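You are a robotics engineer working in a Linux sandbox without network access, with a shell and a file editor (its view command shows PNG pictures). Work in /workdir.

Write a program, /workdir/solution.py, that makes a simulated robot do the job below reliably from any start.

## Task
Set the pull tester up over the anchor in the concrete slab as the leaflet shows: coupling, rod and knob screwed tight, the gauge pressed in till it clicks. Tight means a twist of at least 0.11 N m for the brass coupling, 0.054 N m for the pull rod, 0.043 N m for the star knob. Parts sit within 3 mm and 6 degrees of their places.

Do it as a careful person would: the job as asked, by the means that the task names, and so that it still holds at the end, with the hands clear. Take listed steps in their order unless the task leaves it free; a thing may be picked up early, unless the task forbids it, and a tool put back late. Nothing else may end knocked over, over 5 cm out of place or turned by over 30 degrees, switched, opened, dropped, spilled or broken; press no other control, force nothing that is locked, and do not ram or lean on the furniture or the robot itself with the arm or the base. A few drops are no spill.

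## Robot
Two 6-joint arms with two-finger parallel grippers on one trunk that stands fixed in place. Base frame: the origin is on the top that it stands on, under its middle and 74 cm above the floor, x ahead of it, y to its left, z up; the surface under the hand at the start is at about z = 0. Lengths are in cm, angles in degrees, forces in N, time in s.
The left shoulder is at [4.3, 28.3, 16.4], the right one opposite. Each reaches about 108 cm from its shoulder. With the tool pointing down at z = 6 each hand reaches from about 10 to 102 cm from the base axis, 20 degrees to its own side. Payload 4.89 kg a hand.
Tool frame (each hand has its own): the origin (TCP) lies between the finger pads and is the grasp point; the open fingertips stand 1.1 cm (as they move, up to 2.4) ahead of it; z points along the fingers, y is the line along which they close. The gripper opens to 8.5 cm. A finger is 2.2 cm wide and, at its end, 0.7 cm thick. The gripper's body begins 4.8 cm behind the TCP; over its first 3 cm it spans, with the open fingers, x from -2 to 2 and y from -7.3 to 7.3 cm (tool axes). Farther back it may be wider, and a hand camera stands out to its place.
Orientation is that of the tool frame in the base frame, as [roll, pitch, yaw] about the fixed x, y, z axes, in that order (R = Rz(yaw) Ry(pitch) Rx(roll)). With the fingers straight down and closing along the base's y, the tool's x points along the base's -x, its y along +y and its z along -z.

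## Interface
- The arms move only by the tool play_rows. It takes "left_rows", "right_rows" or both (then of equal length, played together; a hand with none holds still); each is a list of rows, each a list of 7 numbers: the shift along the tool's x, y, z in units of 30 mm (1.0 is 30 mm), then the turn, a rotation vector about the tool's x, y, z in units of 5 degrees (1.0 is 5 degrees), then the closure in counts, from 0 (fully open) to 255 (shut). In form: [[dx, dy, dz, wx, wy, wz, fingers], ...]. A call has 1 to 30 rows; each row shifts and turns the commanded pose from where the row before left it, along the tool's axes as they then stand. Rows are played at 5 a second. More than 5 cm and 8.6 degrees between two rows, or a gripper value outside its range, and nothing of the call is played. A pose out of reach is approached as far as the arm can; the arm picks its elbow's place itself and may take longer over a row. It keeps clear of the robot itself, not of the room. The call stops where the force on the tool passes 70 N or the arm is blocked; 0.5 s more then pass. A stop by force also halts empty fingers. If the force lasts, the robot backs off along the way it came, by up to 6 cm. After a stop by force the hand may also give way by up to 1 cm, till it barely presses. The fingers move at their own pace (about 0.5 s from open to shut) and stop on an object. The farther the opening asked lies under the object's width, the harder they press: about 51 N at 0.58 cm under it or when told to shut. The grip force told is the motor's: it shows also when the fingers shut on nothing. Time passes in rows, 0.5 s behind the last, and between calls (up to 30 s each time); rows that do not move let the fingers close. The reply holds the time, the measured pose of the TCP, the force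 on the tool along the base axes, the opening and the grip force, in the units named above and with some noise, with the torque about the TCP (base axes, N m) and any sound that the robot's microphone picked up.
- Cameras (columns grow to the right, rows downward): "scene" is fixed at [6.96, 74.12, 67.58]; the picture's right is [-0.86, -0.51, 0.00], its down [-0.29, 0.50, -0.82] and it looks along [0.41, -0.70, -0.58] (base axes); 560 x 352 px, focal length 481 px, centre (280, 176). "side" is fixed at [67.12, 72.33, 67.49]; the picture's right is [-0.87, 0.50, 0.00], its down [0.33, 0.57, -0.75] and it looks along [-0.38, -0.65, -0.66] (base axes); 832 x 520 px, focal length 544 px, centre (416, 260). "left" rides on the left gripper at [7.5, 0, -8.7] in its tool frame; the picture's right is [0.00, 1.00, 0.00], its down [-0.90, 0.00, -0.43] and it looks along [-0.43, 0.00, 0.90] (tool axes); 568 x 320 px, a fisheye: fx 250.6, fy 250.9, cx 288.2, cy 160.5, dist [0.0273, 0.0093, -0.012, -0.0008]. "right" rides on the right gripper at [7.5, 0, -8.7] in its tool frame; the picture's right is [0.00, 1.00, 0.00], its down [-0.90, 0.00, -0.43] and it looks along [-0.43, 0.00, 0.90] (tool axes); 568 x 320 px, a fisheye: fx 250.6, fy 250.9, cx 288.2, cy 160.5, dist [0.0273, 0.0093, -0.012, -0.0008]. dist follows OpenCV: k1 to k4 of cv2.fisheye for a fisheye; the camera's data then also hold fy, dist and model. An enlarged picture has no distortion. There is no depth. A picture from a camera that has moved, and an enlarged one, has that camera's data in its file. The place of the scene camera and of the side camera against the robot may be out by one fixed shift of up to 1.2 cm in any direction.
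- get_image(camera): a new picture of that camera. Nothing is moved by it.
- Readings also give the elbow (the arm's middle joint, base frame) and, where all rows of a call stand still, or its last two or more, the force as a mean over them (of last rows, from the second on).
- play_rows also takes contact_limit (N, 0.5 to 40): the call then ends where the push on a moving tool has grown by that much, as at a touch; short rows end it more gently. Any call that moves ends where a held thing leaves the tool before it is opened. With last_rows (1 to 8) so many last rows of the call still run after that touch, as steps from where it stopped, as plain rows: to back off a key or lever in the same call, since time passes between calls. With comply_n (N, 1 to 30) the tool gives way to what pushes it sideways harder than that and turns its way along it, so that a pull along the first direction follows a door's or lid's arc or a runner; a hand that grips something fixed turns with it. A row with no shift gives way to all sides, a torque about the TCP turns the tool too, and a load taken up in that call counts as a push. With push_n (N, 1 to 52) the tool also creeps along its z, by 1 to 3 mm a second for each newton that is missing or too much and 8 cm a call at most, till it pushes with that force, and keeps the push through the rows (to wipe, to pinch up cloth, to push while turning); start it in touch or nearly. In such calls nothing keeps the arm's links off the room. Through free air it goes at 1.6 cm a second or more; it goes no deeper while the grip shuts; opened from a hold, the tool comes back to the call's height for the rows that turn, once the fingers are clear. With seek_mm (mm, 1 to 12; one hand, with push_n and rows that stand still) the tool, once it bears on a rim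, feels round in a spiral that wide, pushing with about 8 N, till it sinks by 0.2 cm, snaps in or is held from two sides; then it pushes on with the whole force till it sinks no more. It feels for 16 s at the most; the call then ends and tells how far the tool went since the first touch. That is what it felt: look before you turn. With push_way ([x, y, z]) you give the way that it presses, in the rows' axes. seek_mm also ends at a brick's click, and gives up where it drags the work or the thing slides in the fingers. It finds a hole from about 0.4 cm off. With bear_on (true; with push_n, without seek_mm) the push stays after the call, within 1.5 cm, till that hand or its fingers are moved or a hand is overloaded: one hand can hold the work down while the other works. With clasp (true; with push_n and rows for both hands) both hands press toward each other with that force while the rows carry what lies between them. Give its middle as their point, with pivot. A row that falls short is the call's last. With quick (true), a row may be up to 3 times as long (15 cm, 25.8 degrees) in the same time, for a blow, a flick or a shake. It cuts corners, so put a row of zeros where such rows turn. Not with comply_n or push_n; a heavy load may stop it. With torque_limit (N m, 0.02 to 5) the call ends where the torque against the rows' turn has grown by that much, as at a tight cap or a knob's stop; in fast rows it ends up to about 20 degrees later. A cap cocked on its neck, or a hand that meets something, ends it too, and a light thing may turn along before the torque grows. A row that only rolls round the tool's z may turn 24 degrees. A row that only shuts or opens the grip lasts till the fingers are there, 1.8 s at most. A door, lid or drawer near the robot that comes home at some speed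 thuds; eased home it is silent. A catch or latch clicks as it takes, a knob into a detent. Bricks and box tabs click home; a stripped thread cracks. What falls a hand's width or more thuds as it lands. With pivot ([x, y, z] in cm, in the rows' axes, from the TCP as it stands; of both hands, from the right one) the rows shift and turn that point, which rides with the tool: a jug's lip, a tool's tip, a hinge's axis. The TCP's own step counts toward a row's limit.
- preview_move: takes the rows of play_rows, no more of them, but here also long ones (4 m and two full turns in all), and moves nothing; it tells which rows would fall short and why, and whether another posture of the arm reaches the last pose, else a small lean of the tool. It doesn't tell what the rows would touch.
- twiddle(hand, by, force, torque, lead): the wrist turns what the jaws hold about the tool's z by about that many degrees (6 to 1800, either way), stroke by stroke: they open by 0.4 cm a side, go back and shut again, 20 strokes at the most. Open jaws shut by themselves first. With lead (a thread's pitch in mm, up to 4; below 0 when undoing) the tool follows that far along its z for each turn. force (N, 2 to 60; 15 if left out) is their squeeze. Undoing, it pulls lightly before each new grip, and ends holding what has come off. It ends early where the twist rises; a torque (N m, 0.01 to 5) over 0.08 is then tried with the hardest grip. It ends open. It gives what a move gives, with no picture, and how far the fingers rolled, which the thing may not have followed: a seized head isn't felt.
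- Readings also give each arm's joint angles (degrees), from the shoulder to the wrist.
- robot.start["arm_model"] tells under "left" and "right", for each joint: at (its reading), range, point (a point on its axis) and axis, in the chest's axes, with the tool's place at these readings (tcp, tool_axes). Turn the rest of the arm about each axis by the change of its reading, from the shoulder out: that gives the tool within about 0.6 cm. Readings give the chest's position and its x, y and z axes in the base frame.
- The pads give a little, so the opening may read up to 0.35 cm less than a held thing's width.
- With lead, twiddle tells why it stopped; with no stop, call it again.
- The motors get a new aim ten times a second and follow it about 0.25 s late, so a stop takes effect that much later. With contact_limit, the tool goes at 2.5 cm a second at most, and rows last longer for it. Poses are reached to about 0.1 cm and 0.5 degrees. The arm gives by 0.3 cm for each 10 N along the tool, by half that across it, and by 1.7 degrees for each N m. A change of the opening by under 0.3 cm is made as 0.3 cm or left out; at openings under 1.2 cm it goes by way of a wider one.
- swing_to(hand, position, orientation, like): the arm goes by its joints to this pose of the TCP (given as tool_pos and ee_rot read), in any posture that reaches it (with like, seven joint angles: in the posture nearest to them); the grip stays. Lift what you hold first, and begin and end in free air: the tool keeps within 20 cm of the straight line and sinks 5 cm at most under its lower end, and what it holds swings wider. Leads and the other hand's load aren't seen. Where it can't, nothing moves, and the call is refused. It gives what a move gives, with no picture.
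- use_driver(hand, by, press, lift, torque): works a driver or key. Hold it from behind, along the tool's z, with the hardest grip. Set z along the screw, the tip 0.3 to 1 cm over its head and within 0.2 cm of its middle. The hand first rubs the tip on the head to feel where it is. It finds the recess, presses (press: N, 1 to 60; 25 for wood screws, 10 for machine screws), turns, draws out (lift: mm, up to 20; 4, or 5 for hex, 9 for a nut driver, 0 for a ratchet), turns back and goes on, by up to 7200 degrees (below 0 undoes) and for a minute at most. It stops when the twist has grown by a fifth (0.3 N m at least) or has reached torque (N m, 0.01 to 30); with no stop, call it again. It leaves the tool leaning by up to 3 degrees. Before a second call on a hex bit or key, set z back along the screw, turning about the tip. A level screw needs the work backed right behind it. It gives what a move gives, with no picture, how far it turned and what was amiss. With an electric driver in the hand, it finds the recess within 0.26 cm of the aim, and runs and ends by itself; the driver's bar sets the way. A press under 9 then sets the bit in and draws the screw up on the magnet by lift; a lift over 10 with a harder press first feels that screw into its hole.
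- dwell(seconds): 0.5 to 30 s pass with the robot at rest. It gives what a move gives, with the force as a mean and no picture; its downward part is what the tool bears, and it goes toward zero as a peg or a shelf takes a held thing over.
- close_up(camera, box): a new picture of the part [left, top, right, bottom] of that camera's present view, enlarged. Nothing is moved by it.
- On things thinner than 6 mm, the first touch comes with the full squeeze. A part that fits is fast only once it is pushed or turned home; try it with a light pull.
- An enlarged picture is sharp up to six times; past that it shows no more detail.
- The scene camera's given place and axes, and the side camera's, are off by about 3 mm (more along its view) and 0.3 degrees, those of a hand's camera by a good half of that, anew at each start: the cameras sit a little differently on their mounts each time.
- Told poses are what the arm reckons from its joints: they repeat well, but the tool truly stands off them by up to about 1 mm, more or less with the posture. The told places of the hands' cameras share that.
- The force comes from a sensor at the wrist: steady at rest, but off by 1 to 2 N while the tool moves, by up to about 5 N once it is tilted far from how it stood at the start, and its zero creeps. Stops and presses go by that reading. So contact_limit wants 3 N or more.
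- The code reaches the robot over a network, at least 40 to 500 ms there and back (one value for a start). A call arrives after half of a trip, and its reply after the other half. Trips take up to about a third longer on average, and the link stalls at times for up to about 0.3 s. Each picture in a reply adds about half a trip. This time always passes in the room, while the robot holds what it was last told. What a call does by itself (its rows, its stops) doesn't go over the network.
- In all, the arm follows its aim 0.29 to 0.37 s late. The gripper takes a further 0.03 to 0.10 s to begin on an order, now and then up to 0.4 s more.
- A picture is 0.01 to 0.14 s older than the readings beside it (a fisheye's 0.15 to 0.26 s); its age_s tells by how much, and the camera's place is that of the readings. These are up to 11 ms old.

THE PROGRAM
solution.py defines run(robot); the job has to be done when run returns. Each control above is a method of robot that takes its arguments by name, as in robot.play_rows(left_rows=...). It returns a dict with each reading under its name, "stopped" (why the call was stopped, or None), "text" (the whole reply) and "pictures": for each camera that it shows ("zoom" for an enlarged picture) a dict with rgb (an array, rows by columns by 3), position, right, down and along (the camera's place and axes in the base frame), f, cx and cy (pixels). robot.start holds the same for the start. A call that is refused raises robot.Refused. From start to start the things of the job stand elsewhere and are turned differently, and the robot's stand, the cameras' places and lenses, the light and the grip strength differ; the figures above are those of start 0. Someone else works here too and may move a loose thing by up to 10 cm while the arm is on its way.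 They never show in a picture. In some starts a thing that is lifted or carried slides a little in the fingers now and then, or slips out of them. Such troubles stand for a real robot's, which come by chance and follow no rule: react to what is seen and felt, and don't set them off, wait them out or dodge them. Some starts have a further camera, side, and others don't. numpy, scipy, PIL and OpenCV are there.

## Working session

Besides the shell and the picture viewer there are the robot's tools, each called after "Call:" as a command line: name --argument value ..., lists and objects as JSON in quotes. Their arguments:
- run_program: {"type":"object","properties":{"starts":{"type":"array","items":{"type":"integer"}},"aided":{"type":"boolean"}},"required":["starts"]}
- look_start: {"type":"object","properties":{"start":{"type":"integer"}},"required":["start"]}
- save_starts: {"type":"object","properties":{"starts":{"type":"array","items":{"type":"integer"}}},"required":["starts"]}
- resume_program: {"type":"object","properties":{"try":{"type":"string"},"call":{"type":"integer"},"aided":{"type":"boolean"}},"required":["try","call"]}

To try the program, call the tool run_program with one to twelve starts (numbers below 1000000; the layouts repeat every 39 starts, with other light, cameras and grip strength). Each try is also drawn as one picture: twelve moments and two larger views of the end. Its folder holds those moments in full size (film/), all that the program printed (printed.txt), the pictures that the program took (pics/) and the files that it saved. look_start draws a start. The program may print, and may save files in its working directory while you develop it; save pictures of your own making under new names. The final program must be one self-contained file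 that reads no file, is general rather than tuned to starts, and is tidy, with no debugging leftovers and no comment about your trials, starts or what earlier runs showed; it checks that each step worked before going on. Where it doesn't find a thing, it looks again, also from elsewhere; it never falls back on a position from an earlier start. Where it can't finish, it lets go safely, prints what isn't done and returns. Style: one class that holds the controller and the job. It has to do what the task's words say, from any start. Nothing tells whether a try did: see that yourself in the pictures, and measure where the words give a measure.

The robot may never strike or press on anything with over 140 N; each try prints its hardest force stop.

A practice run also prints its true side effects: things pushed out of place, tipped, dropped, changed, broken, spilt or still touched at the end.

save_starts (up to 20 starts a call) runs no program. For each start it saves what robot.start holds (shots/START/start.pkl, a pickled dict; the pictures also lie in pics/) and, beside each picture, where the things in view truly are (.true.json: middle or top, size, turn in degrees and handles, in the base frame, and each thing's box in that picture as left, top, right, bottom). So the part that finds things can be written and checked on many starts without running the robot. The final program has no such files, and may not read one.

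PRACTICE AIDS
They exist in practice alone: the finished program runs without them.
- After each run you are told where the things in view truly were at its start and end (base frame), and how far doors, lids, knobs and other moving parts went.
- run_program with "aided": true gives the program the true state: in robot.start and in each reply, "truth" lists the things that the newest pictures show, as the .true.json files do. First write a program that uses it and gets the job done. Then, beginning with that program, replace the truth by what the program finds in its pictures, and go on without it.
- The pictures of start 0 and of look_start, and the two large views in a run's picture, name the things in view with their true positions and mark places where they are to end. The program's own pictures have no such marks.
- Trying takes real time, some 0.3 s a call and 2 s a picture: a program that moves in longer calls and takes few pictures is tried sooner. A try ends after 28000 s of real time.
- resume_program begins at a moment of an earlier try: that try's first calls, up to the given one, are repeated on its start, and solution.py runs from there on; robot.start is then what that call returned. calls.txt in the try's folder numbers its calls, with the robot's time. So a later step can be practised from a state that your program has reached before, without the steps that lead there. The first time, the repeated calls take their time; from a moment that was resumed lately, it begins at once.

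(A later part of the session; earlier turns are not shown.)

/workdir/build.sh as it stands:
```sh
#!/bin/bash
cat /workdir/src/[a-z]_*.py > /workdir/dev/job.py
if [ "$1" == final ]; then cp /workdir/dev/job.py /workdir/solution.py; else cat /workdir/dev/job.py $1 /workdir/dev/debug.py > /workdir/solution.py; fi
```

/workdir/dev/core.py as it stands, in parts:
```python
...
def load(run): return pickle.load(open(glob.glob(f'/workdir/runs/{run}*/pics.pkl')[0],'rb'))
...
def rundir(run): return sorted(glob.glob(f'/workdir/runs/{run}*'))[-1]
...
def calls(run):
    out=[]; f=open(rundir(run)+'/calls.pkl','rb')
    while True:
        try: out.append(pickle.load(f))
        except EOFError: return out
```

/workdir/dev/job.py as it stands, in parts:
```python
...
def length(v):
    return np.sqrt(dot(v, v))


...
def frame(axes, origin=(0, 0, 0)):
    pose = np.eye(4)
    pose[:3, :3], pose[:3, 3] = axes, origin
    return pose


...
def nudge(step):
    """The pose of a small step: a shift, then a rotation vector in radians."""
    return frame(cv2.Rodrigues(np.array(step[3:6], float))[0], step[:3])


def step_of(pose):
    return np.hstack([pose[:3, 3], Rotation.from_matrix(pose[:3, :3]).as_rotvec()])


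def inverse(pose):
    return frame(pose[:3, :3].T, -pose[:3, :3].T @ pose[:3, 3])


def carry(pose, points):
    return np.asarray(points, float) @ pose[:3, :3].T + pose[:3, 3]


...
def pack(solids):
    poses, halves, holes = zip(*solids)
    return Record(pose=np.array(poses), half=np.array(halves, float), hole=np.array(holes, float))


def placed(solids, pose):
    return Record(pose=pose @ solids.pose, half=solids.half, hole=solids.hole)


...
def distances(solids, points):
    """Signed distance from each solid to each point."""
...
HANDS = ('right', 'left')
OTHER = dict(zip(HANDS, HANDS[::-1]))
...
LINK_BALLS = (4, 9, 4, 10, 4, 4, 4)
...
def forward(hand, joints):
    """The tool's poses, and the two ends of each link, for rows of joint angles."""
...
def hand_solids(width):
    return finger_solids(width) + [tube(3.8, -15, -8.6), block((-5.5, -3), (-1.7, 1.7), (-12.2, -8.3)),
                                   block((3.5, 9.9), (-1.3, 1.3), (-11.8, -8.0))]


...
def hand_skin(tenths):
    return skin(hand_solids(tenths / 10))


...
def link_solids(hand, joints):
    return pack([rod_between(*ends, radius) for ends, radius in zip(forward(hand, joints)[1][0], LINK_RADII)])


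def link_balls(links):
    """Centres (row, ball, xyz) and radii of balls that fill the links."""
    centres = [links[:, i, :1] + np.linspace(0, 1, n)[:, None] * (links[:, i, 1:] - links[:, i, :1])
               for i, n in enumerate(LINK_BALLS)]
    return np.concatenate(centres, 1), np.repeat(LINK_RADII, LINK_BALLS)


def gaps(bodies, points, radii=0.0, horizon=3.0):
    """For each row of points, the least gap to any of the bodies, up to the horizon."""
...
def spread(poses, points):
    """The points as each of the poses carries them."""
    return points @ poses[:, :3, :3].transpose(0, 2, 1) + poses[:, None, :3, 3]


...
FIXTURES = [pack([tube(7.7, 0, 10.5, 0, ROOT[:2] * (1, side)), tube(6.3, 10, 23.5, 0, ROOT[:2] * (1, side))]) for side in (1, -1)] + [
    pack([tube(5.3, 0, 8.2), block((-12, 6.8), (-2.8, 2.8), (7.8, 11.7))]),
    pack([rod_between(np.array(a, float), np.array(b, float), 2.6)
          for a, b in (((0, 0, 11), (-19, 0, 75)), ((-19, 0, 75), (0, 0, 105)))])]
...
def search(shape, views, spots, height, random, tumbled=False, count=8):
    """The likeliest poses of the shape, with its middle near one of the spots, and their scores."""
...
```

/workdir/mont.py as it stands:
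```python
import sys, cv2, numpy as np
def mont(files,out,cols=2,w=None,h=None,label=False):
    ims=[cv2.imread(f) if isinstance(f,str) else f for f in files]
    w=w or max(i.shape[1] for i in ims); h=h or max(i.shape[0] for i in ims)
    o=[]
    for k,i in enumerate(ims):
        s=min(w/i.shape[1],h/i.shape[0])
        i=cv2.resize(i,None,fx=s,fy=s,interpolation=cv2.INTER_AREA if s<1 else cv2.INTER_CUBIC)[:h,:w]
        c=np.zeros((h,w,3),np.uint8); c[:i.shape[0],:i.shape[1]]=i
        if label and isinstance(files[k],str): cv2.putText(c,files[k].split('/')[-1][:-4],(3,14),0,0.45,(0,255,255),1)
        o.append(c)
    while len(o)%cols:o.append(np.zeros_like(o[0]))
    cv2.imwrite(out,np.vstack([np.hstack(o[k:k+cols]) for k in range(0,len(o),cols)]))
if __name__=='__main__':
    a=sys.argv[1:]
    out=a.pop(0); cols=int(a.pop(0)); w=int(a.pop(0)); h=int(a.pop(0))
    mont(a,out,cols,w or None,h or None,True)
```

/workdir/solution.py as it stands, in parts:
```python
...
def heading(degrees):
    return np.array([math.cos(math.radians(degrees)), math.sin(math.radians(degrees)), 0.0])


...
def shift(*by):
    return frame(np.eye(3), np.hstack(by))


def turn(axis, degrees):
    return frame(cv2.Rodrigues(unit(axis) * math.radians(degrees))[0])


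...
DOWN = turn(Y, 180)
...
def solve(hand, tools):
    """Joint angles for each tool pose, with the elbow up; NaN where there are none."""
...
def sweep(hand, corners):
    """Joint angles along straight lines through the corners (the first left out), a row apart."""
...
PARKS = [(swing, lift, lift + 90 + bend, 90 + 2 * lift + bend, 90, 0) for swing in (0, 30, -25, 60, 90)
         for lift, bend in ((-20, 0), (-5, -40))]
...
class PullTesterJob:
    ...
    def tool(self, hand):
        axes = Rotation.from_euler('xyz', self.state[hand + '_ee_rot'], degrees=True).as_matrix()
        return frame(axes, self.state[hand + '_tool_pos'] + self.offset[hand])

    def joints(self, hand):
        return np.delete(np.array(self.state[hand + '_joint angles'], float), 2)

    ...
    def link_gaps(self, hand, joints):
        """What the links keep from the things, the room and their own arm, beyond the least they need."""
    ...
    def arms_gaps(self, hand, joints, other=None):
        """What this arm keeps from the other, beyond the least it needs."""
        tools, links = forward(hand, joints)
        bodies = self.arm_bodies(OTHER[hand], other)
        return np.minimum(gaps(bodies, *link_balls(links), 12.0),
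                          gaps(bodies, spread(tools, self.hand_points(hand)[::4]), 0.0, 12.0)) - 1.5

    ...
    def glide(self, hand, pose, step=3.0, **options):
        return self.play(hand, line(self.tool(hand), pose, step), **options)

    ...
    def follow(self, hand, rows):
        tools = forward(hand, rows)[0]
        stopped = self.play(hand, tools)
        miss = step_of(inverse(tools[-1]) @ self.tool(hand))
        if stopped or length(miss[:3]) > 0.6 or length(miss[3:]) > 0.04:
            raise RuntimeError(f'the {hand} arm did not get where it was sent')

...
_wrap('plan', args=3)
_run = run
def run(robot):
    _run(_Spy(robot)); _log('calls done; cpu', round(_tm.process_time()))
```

```bash
cd /workdir/dev; python3 - <<'E'
from core import *
def tail(s): return [l for l in s['text'].split('\n') if not any(l.startswith(a) for a in('time','left_','right_','chest'))]
for n,name,k,s in calls('018_start0'):
    if n in (86,93): print(n,tail(s))
for n,name,k,s in calls('018_start1'):
    if n in (245,248,249): print(n,s['left_tool_pos'],s['left_ee_rot'],s['left_joint angles'],tail(s), np.array(k['left_rows'])[:,:6].sum(0))
# tracking
E_=[]
for run in ('018_start4','018_start2'):
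    cmd={}; 
    for n,name,k,s in calls(run):
        for h in HANDS:
            T=frame(Rotation.from_euler('xyz',s[h+'_ee_rot'],degrees=True).as_matrix(),s[h+'_tool_pos'])
            if h not in cmd or (h+'_rows' in k and (s['stopped'] or 'push_n' in k or 'out of reach' in s['text'])) or k.get('hand')==h: cmd[h]=T; continue
            if h+'_rows' in k:
                R_=np.array(k[h+'_rows'],float)
                for r in R_: cmd[h]=cmd[h]@nudge(np.hstack([r[:3]*3,np.radians(r[3:6]*5)]))
                e=T[:3,3]-cmd[h][:3,3]
                if 150<n<200 and run[-1]=='2': print(n,h[0],len(R_),np.round(np.abs(R_[:,:3]).sum()*3,1),e,np.degrees(step_of(inverse(cmd[h])@T)[3:]).round(2))
E
```

```text
86 ["left hand out of reach, approached as far as the arm can: row 5 (row 5: the arm would meet the robot's body; short by 0.4 cm and 3.0 degrees)", "left joints allow a turn about the tool's z of: [200.0, -140.0]"]
93 ["left hand out of reach, approached as far as the arm can: row 24 (row 24: the arm would meet the robot's body; short by 0.2 cm and 3.0 degrees)", "left joints allow a turn about the tool's z of: [100.0, -240.0]"]
245 [26.93, 47.23, 8.79] [-170.4, -12.6, -143.3] [-58.8, -32.9, 0.0, 149.2, 101.1, 85.8, -21.6] ["left joints allow a turn about the tool's z of: [150.0, -190.0]"] [ 0.886  1.084  2.715  3.862 -1.314 11.766]
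248 [26.82, 46.93, 7.33] [-169.6, -12.6, -143.4] [-59.4, -31.9, 0.0, 151.3, 103.8, 85.3, -22.3] ["left joints allow a turn about the tool's z of: [150.0, -190.0]"] [-0.016  0.009  0.513  0.073 -0.02   0.023]
249 [26.77, 46.69, 6.47] [-169.6, -12.7, -143.4] [-59.1, -31.0, 0.0, 152.4, 105.8, 85.2, -22.0] ["left hand out of reach, approached as far as the arm can: row 3 (row 3: the arm would meet the robot's body; short by 0.4 cm and 0.0 degrees)", "left joints allow a turn about the tool's z of: [150.0, 0.0]"] [ 0.003 -0.011  1.186 -0.082 -0.004  0.   ]
152 l 7 22.7 [-0.058 -0.067 -0.026] [-0.25  0.15  0.32]
154 l 8 10.0 [-0.092 -0.051 -0.058] [ 0.03 -0.25  0.29]
156 l 5 7.7 [-0.031 -0.039 -0.016] [-0.17 -0.12  0.14]
158 l 2 0.0 [-0.031 -0.039 -0.006] [-0.17 -0.12  0.14]
159 l 4 3.1 [-0.038 -0.07  -0.076] [-0.37  0.08  0.06]
160 l 11 3.5 [-0.053 -0.084 -0.005] [-0.27 -0.02 -0.02]
161 l 2 0.0 [-0.053 -0.084  0.005] [-0.27 -0.12 -0.02]
162 l 5 2.5 [-0.085 -0.037 -0.055] [-0.27 -0.02 -0.02]
163 l 4 2.6 [-0.064 -0.025  0.015] [-0.27  0.08 -0.02]
164 l 8 33.6 [-0.066 -0.049 -0.019] [-0.27  0.17  0.42]
166 l 5 3.0 [0.019 0.009 0.046] [0.13 0.19 0.37]
168 l 4 0.7 [-0.04   0.031  0.084] [ 0.13 -0.06  0.32]
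169 l 4 0.2 [ 0.013 -0.038  0.032] [-0.27 -0.01  0.27]
171 l 23 0.3 [-0.056 -0.018  0.013] [ 0.  -0.2  0.1]
172 l 6 0.2 [-0.056 -0.018 -0.187] [ 0.  -0.1  0.1]
173 l 5 0.2 [-0.056 -0.018  0.024] [ 0.  -0.2  0.1]
174 l 2 0.0 [-0.046 -0.028  0.024] [ 0.  -0.2  0.3]
175 l 4 0.0 [-0.037  0.139  0.135] [-0.1  0.1 -0.1]
178 l 2 0.8 [-0.015 -0.005  0.02 ] [0. 0. 0.]
179 l 10 7.2 [-0.041  0.06   0.   ] [0. 0. 0.]
180 l 2 0.0 [-0.041  0.06  -0.01 ] [0. 0. 0.]
181 l 4 4.4 [-0.04   0.049  0.061] [-0.15  0.04  0.19]
183 l 8 15.3 [-0.031  0.002  0.008] [ 0.11 -0.03 -0.3 ]
185 l 10 37.3 [-0.054  0.054  0.011] [-0.12  0.14 -0.13]
187 l 10 26.4 [-0.095  0.064  0.032] [0.12 0.11 0.08]
189 l 11 13.7 [-0.106  0.017  0.029] [-0.12  0.16 -0.11]
191 l 2 0.0 [-0.106  0.017  0.029] [-0.12  0.16 -0.11]
192 l 2 1.5 [-0.07  -0.008  0.037] [ 0.08  0.16 -0.22]
193 l 11 3.6 [-0.092  0.012  0.045] [ 0.28  0.16 -0.33]
194 l 2 0.0 [-0.092  0.012  0.055] [ 0.28  0.16 -0.33]
195 l 5 2.5 [-0.12   0.039  0.035] [ 0.28  0.16 -0.33]
196 l 4 2.6 [-0.108  0.047  0.044] [ 0.28  0.16 -0.33]
197 l 10 46.1 [-0.076  0.11   0.044] [ 0.21 -0.14 -0.26]
199 l 8 5.7 [-0.083  0.064  0.023] [ 0.11 -0.01 -0.18]
```

```bash
cd /workdir/dev; cat > t9.py <<'E'
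from p1 import *
def parts(J,hand,joints,other):
    tools,links=forward(hand,joints); balls,radii=link_balls(links)
    grip=spread(tools,np.array([[7.5,0,-10],[0,0,-1],[0,3.5,-6],[0,-3.5,-6]]))
    own=length(grip[:,:,None]-balls[:,None,:27])-radii[:27]-np.array([2.5,4,4,4])[:,None]
    folded=length(balls[:,27:,None]-balls[:,None,:13])-radii[27:,None]-radii[:13]
    fx=[gaps([f],balls[:,3:],radii[3:],20.)[0] for f in FIXTURES]
    ob=link_solids(OTHER[hand],other); D=distances(ob,balls[0])-radii
    hp=distances(ob,carry(tools[0],hand_skin(85)))
    return dict(own=own.min(),folded=folded.min(),fx=np.array(fx),links=D.min(),hand=hp.min(),at=(np.unravel_index(D.argmin(),D.shape),np.unravel_index(folded[0].argmin(),folded[0].shape)))
J=None; best={}
for run in sorted(os.path.basename(p) for p in glob.glob('/workdir/runs/*') if os.path.exists(p+'/calls.pkl')):
    for n,name,k,s in calls(run):
        h=k.get('hand') or ('left' if 'left_rows' in k else 'right')
        j=np.delete(s[h+'_joint angles'],2); o=np.delete(s[OTHER[h]+'_joint angles'],2)
        p=parts(J,h,j,o)
        if 'out of reach' in s['text']:
            print(run,n,h,j,{a:(np.round(b,1).tolist()) for a,b in p.items()},s['text'].split('out of reach')[1][40:110])
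        else:
            for a in ('own','folded','links','hand'): best.setdefault(a,[]).append(round(float(p[a]),1))
print({a:sorted(b)[:8] for a,b in best.items()})
E
python3 t9.py
```

```text
018_start0 86 left [71.9 57.  27.5 86.7 89.6 27.8] {'own': 13.7, 'folded': 27.5, 'fx': [9.7, 1.9, 18.0, 1.9], 'links': 6.5, 'hand': 3.7, 'at': [[2, 35], [4, 12]]} 5 (row 5: the arm would meet the robot's body; short by 0.4 cm and 3.0
018_start0 93 left [ 70.8  60.7  24.4  83.3  87.  -69.7] {'own': 10.4, 'folded': 27.5, 'fx': [8.0, 1.9, 16.2, 2.0], 'links': 9.7, 'hand': 3.7, 'at': [[0, 38], [4, 12]]} 24 (row 24: the arm would meet the robot's body; short by 0.2 cm and 3
018_start0 98 left [ 71.5  58.4  24.7  86.8  89.1 -48.9] {'own': 9.7, 'folded': 27.5, 'fx': [10.4, 1.9, 17.3, 1.9], 'links': 6.8, 'hand': 2.7, 'at': [[2, 35], [4, 12]]} 13 (row 13: the arm would meet the robot's body; short by 0.5 cm and 8
018_start0 100 left [ 71.5  58.9  20.7  83.3  89.1 -48.8] {'own': 9.7, 'folded': 27.5, 'fx': [12.2, 1.9, 17.1, 1.8], 'links': 5.6, 'hand': 3.4, 'at': [[2, 35], [4, 12]]} 2 (row 2: the arm would meet the robot's body; short by 0.6 cm and 0.0
018_start0 105 left [72.  57.9 27.9 89.4 89.9 28.6] {'own': 13.6, 'folded': 27.5, 'fx': [8.8, 1.9, 17.6, 1.7], 'links': 7.3, 'hand': 3.8, 'at': [[2, 35], [4, 12]]} 7 (row 7: the arm would meet the robot's body; short by 1.2 cm and 4.0
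018_start0 112 left [ 70.8  60.3  35.3  94.2  87.  -61.9] {'own': 10.2, 'folded': 27.5, 'fx': [4.6, 1.9, 16.4, 2.1], 'links': 6.4, 'hand': 3.1, 'at': [[0, 38], [4, 12]]} 23 (row 23: the arm would meet the robot's body; short by 0.4 cm and 7
018_start1 249 left [-59.1 -31.  152.4 105.8  85.2 -22. ] {'own': 1.8, 'folded': 7.0, 'fx': [20.0, 1.9, 20.0, 14.4], 'links': 30.9, 'hand': 64.6, 'at': [[2, 13], [4, 6]]} 3 (row 3: the arm would meet the robot's body; short by 0.4 cm and 0.0
018_start1 259 left [-59.3 -32.1 152.2 104.9  85.3 -22.2] {'own': 1.7, 'folded': 7.2, 'fx': [20.0, 1.9, 20.0, 13.7], 'links': 30.3, 'hand': 64.5, 'at': [[2, 13], [4, 6]]} 3 (row 3: the arm would meet the robot's body; short by 0.4 cm and 0.0
018_start1 269 left [-59.  -31.5 152.6 105.9  85.3 -22. ] {'own': 1.7, 'folded': 6.9, 'fx': [20.0, 1.9, 20.0, 14.1], 'links': 30.6, 'hand': 64.5, 'at': [[2, 13], [4, 6]]} 4 (row 4: the arm would meet the robot's body; short by 0.4 cm and 0.0
018_start1 279 left [-59.3 -31.5 152.5 105.6  85.1 -22.1] {'own': 1.7, 'folded': 7.0, 'fx': [20.0, 1.9, 20.0, 14.1], 'links': 30.7, 'hand': 64.5, 'at': [[2, 13], [4, 6]]} 3 (row 3: the arm would meet the robot's body; short by 0.4 cm and 0.0
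018_start1 289 left [-58.9 -31.6 152.  105.   85.4 -22. ] {'own': 1.9, 'folded': 7.3, 'fx': [20.0, 1.9, 20.0, 14.0], 'links': 30.6, 'hand': 64.6, 'at': [[2, 13], [4, 6]]} 2 (row 2: the arm would meet the robot's body; short by 0.3 cm and 0.0
{'own': [1.7, 1.7, 1.7, 1.8, 1.9, 1.9, 2.1, 2.1], 'folded': [4.3, 4.5, 4.8, 4.8, 5.6, 6.0, 6.0, 6.0], 'links': [2.0, 2.9, 2.9, 3.0, 3.2, 3.2, 3.9, 4.0], 'hand': [1.9, 2.8, 2.9, 3.1, 3.1, 3.7, 3.8, 3.9]}
```

```bash
cd /workdir; cat > dev/x2.py <<'E'

def run(robot):
    import pickle
    J = PullTesterJob(robot); rnd = np.random.default_rng(1); out = []
    for hand in HANDS: J.glide(hand, shift(0, 0, max(0, 36 - J.tool(hand)[2, 3])) @ J.tool(hand), 4, still=1)
    for hand, park in (('right', PARKS[4]), ('right', PARKS[1]), ('left', PARKS[8]), ('left', PARKS[0])):
        other = OTHER[hand]
        J.follow(other, sweep(other, [J.joints(other), np.array(park, float)]))
        J.follow(hand, sweep(hand, [J.joints(hand), np.array(PARKS[0], float)]))
        n = 0
        while n < 110:
            side = -1 if hand == 'right' else 1
            p = np.array([rnd.uniform(-5, 35), side * rnd.uniform(-50, 60), rnd.uniform(3, 25)])
            T = shift(p) @ turn(heading(rnd.uniform(0, 360)), abs(rnd.normal(0, 28))) @ turn(Z, rnd.uniform(0, 360)) @ DOWN
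            g = solve(hand, T)[0]
            if np.isnan(g).any(): continue
            rows = np.linspace(J.joints(hand), g, 31)[1:]
            m = np.minimum(J.link_gaps(hand, rows), J.arms_gaps(hand, rows))
            m = np.minimum(m, gaps(FIXTURES, spread(forward(hand, rows)[0], hand_skin(85))))
            if m.min() > 2.9: continue
            poses = [J.tool(hand), *forward(hand, rows)[0]]; R = []
            for a, b in zip(poses, poses[1:]):
                s = step_of(inverse(a) @ b); R.append([*(s[:3] / 3).tolist(), *(np.degrees(s[3:]) / 5).tolist(), 0])
            try: r = robot.preview_move(**{hand + '_rows': R})
            except robot.Refused as e: continue
            n += 1; out.append((hand, J.joints(other), rows, r['text']))
    pickle.dump(out, open('prev.pkl', 'wb'))
E
./build.sh dev/x2.py; sed -i 's/^_run = run$/_run = run/; s/    _run(_Spy(robot)); /    _Spy(robot); _run(robot); /' solution.py
```

```text
(no output)
```

Call:
run_program --starts '[3]'

```text
start 3: the program crashed; ended at 86 s after 227 calls; force stops 0; side effects: none; picture: runs/019_start3/film.png
truly, at the start (base frame, cm): tester leg middle [19.3, 19.2, 3.2], turned 59.0 degrees; tester leg middle [46.1, 25.7, 3.2], turned -128.0 degrees; tester leg middle [46.5, 13.1, 3.2], turned -9.0 degrees; tester bridge middle [25.0, 38.9, 2.5], turned -116.0 degrees; load cell middle [22.2, -6.8, 2.0], turned 12.0 degrees; thrust bearing middle [49.9, -4.5, 0.6], turned 153.0 degrees; hardened washer middle [33.3, -22.6, 2.5], turned -90.0 degrees; brass coupling middle [50.1, 2.7, 1.7], turned -91.0 degrees; pull rod middle [40.3, -8.4, 7.1], turned -90.0 degrees; star knob middle [47.5, -25.5, 1.6], turned 64.0 degrees; force gauge middle [17.5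, -27.1, 2.0], turned 31.0 degrees; pull tester leaflet middle [61.3, 30.3, 13.3], turned -91.0 degrees; gauge holder middle [32.5, -16.0, 1.4], turned -90.0 degrees; leg and bridge holder middle [25.6, 34.8, 1.5], turned -92.0 degrees
truly, at the end (base frame, cm): tester leg middle [19.3, 19.2, 3.2], turned 59.0 degrees; tester leg middle [46.1, 25.7, 3.2], turned -128.0 degrees; tester leg middle [46.5, 13.1, 3.2], turned -9.0 degrees; tester bridge middle [25.0, 38.9, 2.5], turned -116.0 degrees; load cell middle [22.2, -6.8, 2.0], turned 12.0 degrees; thrust bearing middle [49.9, -4.5, 0.6], turned 153.0 degrees; hardened washer middle [33.3, -22.6, 2.5], turned -90.0 degrees; brass coupling middle [50.1, 2.7, 1.7], turned -91.0 degrees; pull rod middle [40.3, -8.4, 7.1], turned -90.0 degrees; star knob middle [47.5, -25.5, 1.6], turned 64.0 degrees; force gauge middle [17.5, -27.1, 2.0], turned 31.0 degrees
Traceback (most recent call last):
  File "solution.py", line 1884, in run
    _Spy(robot); _run(robot); _log('calls done; cpu', round(_tm.process_time()))
                 ~~~~^^^^^^^
  File "solution.py", line 1788, in run
    J.follow(other, sweep(other, [J.joints(other), np.array(park, float)]))
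    ~~~~~~~~^^^^^^^^^^^^^^^^^^^^^^^^^^^^^^^^^^^^^^^^^^^^^^^^^^^^^^^^^^^^^^^
  File "solution.py", line 1148, in follow
    raise RuntimeError(f'the {hand} arm did not get where it was sent')
RuntimeError: the right arm did not get where it was sent
```

```bash
cd /workdir; sed -i "s/for hand, park in .*/for hand, park in (('right', PARKS[4]), ('left', PARKS[1]), ('left', PARKS[4])):/; s/^    pickle.dump(out/        pickle.dump(out/; s/while n < 110/while n < 140/" dev/x2.py; ./build.sh dev/x2.py; sed -i 's/    _run(_Spy(robot)); /    _Spy(robot); _run(robot); /' solution.py; tail -5 dev/x2.py
```

```text
                s = step_of(inverse(a) @ b); R.append([*(s[:3] / 3).tolist(), *(np.degrees(s[3:]) / 5).tolist(), 0])
            try: r = robot.preview_move(**{hand + '_rows': R})
            except robot.Refused as e: continue
            n += 1; out.append((hand, J.joints(other), rows, r['text']))
        pickle.dump(out, open('prev.pkl', 'wb'))
```

Call:
run_program --starts '[3]'

```text
start 3: the program ran to its end; ended at 153 s after 428 calls; force stops 0; side effects: none; picture: runs/020_start3/film.png
truly, at the start (base frame, cm): tester leg middle [19.3, 19.2, 3.2], turned 59.0 degrees; tester leg middle [46.1, 25.7, 3.2], turned -128.0 degrees; tester leg middle [46.5, 13.1, 3.2], turned -9.0 degrees; tester bridge middle [25.0, 38.9, 2.5], turned -116.0 degrees; load cell middle [22.2, -6.8, 2.0], turned 12.0 degrees; thrust bearing middle [49.9, -4.5, 0.6], turned 153.0 degrees; hardened washer middle [33.3, -22.6, 2.5], turned -90.0 degrees; brass coupling middle [50.1, 2.7, 1.7], turned -91.0 degrees; pull rod middle [40.3, -8.4, 7.1], turned -90.0 degrees; star knob middle [47.5, -25.5, 1.6], turned 64.0 degrees; force gauge middle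 [17.5, -27.1, 2.0], turned 31.0 degrees; pull tester leaflet middle [61.3, 30.3, 13.3], turned -91.0 degrees; gauge holder middle [32.5, -16.0, 1.4], turned -90.0 degrees; leg and bridge holder middle [25.6, 34.8, 1.5], turned -92.0 degrees
truly, at the end (base frame, cm): tester leg middle [19.3, 19.2, 3.2], turned 59.0 degrees; tester leg middle [46.1, 25.7, 3.2], turned -128.0 degrees; tester leg middle [46.5, 13.1, 3.2], turned -9.0 degrees; tester bridge middle [25.0, 38.9, 2.5], turned -116.0 degrees; load cell middle [22.2, -6.8, 2.0], turned 12.0 degrees; thrust bearing middle [49.9, -4.5, 0.6], turned 153.0 degrees; hardened washer middle [33.3, -22.6, 2.5], turned -90.0 degrees; brass coupling middle [50.1, 2.7, 1.7], turned -91.0 degrees; pull rod middle [40.3, -8.4, 7.1], turned -90.0 degrees; star knob middle [47.5, -25.5, 1.6], turned 64.0 degrees; force gauge middle [17.5, -27.1, 2.0], turned 31.0 degrees
```

```bash
cd /workdir/dev; cat > t10.py <<'E'
from core import *
import re
D=pickle.load(open(rundir('020')+'/prev.pkl','rb'))
def feats(hand,rows,other):
    tools,links=forward(hand,rows); balls,radii=link_balls(links); own=np.repeat(np.arange(7),LINK_BALLS)
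    hp=spread(tools,hand_skin(85)); F={}
    fx=[FIXTURES[1-HANDS.index(hand)],FIXTURES[2],FIXTURES[3]]
    for nm,f in zip(('obase','trunk','mast'),fx):
        F['L-'+nm]=gaps([f],balls[:,4:],radii[4:],20.); F['H-'+nm]=gaps([f],hp,0.,20.)
    mine=FIXTURES[HANDS.index(hand)]
    F['H-base']=gaps([mine],hp,0.,20.); F['W-base']=gaps([mine],balls[:,17:],radii[17:],20.)
    ob=[link_solids(OTHER[hand],other),placed(pack(hand_solids(8.5)),forward(OTHER[hand],other)[0][0])]
    F['L-other']=gaps(ob,balls,radii,20.); F['H-other']=gaps(ob,hp,0.,20.)
    for nm,sel in (('shoulder',own==0),('upper',(own==1)|(own==2)),('fore',own==3)):
        F['H-'+nm]=(length(hp[:,::3,None]-balls[:,None,sel])-radii[sel]).min((1,2))
    F['folded']=(length(balls[:,27:,None]-balls[:,None,:13])-radii[27:,None]-radii[:13]).min((1,2))
    F['elbow']=(160-rows[:,2])/2; F['w2']=(90-np.abs(rows[:,4]-90))/3
    return F
ok={}; fails=[]
for hand,other,rows,text in D:
    m=re.search(r"row (\d+): ([^;)]*)",text); F=feats(hand,rows,other)
    n=int(m.group(1))-1 if m else 30
    for k in F: ok.setdefault(k,[]).append(F[k][:n].min(initial=99))
    if m: fails.append((m.group(2),{k:F[k][n] for k in F},rows[n]))
print(D[0][3][:400]); print(len(D),len(fails),{w for w,_,_ in fails})
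lo={k:np.sort(v)[:4].round(1) for k,v in ok.items()}
by={}
for w,f,r in fails:
    k=min(f,key=lambda k:f[k]-lo[k][1]); by.setdefault(k,[]).append(round(float(f[k]),1))
    if f[k]-lo[k][1]>2.5: print('??',w[:30],r.round(),{a:round(float(b),1) for a,b in f.items() if b<7})
for k in lo: print(k,'ok',lo[k],'fail',sorted(by.get(k,[]))[-8:],len(by.get(k,[])))
E
python3 t10.py 2>&1 | cut -c1-260 | tail -50
```

```text
right hand would fall short: row 27, 28, 29, 30 (row 27: the arm would meet the robot's body; short by 1.9 cm and 7.0 degrees; no clear posture reaches the last pose from here; it does with the tool turned by [-10.0, 26.0, 10.0] degrees about the base axes)
420 248 {'the arm would meet the other arm', "the arm would meet the robot's body"}
?? the arm would meet the other a [ 67.  15. 117. 150.  89.  71.] {'L-mast': 7.0, 'H-other': 1.4}
?? the arm would meet the robot's [  69.   71.   17.   92.   92. -140.] {'L-mast': 2.4}
?? the arm would meet the other a [ 76.  20. 105. 156. 116. -96.] {'L-mast': 4.1, 'L-other': 2.3, 'H-other': 1.3}
?? the arm would meet the other a [62. 50. 41. 60. 61. 80.] {'H-obase': 5.3, 'H-other': 1.9}
?? the arm would meet the other a [ 72.   9.  89.  92. 118. -80.] {'L-other': 2.9, 'H-fore': 5.7}
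?? the arm would meet the other a [ 64.  13.  99. 120.  66. -74.] {'L-other': 6.3, 'H-other': 1.5}
?? the arm would meet the other a [ 61.  15. 105. 113.  67.  80.] {'H-other': 1.4}
L-obase ok [5.2 6.  6.1 7.2] fail [1.6, 1.6, 1.7, 4.3, 6.3, 6.7, 7.0, 8.7] 8
H-obase ok [-0.1  0.3  0.4  1.1] fail [-3.0, -2.6, -1.1, 0.2, 1.3, 1.7] 6
L-trunk ok [2.9 3.3 3.4 3.6] fail [1.5] 1
H-trunk ok [-1.9 -1.9 -1.8 -1.7] fail [-2.4, -1.9, -1.9, -1.4] 4
L-mast ok [-0.7 -0.4 -0.3 -0.1] fail [-1.2, -1.0, -0.8, -0.8, -0.5, 0.4, 0.5, 1.0] 17
H-mast ok [-1.5 -1.2 -1.  -0.5] fail [-1.2, -1.2, -1.2, -1.1, -1.0, -0.9, -0.9, 0.3] 19
H-base ok [0.7 0.8 1.1 1.3] fail [-0.4, -0.4, 0.4, 0.6, 0.9, 1.3, 1.5] 7
W-base ok [2.8 4.4 5.7 6. ] fail [4.2] 1
L-other ok [-0.4 -0.3 -0.2 -0.2] fail [-0.0, -0.0, 0.0, -0.0, 0.7, 1.0, 1.3, 1.7] 45
H-other ok [-1.3 -1.2 -1.1 -0.7] fail [1.0, 1.1, 1.2, 1.3, 1.4, 1.4, 1.5, 1.9] 87
H-shoulder ok [0.2 1.1 1.2 1.2] fail [0.5, 0.5, 0.6, 0.6, 0.7, 0.8, 0.9, 1.7] 20
H-upper ok [2.3 2.3 2.3 2.5] fail [2.3, 2.5, 2.6, 2.6, 2.7, 2.7, 2.9, 3.0] 30
H-fore ok [1.7 2.6 2.6 4. ] fail [3.6, 5.7] 2
folded ok [4.6 4.6 6.5 6.6] fail [] 0
elbow ok [1.7 2.  3.2 3.5] fail [] 0
w2 ok [11.7 12.7 13.7 14.9] fail [10.9] 1
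```

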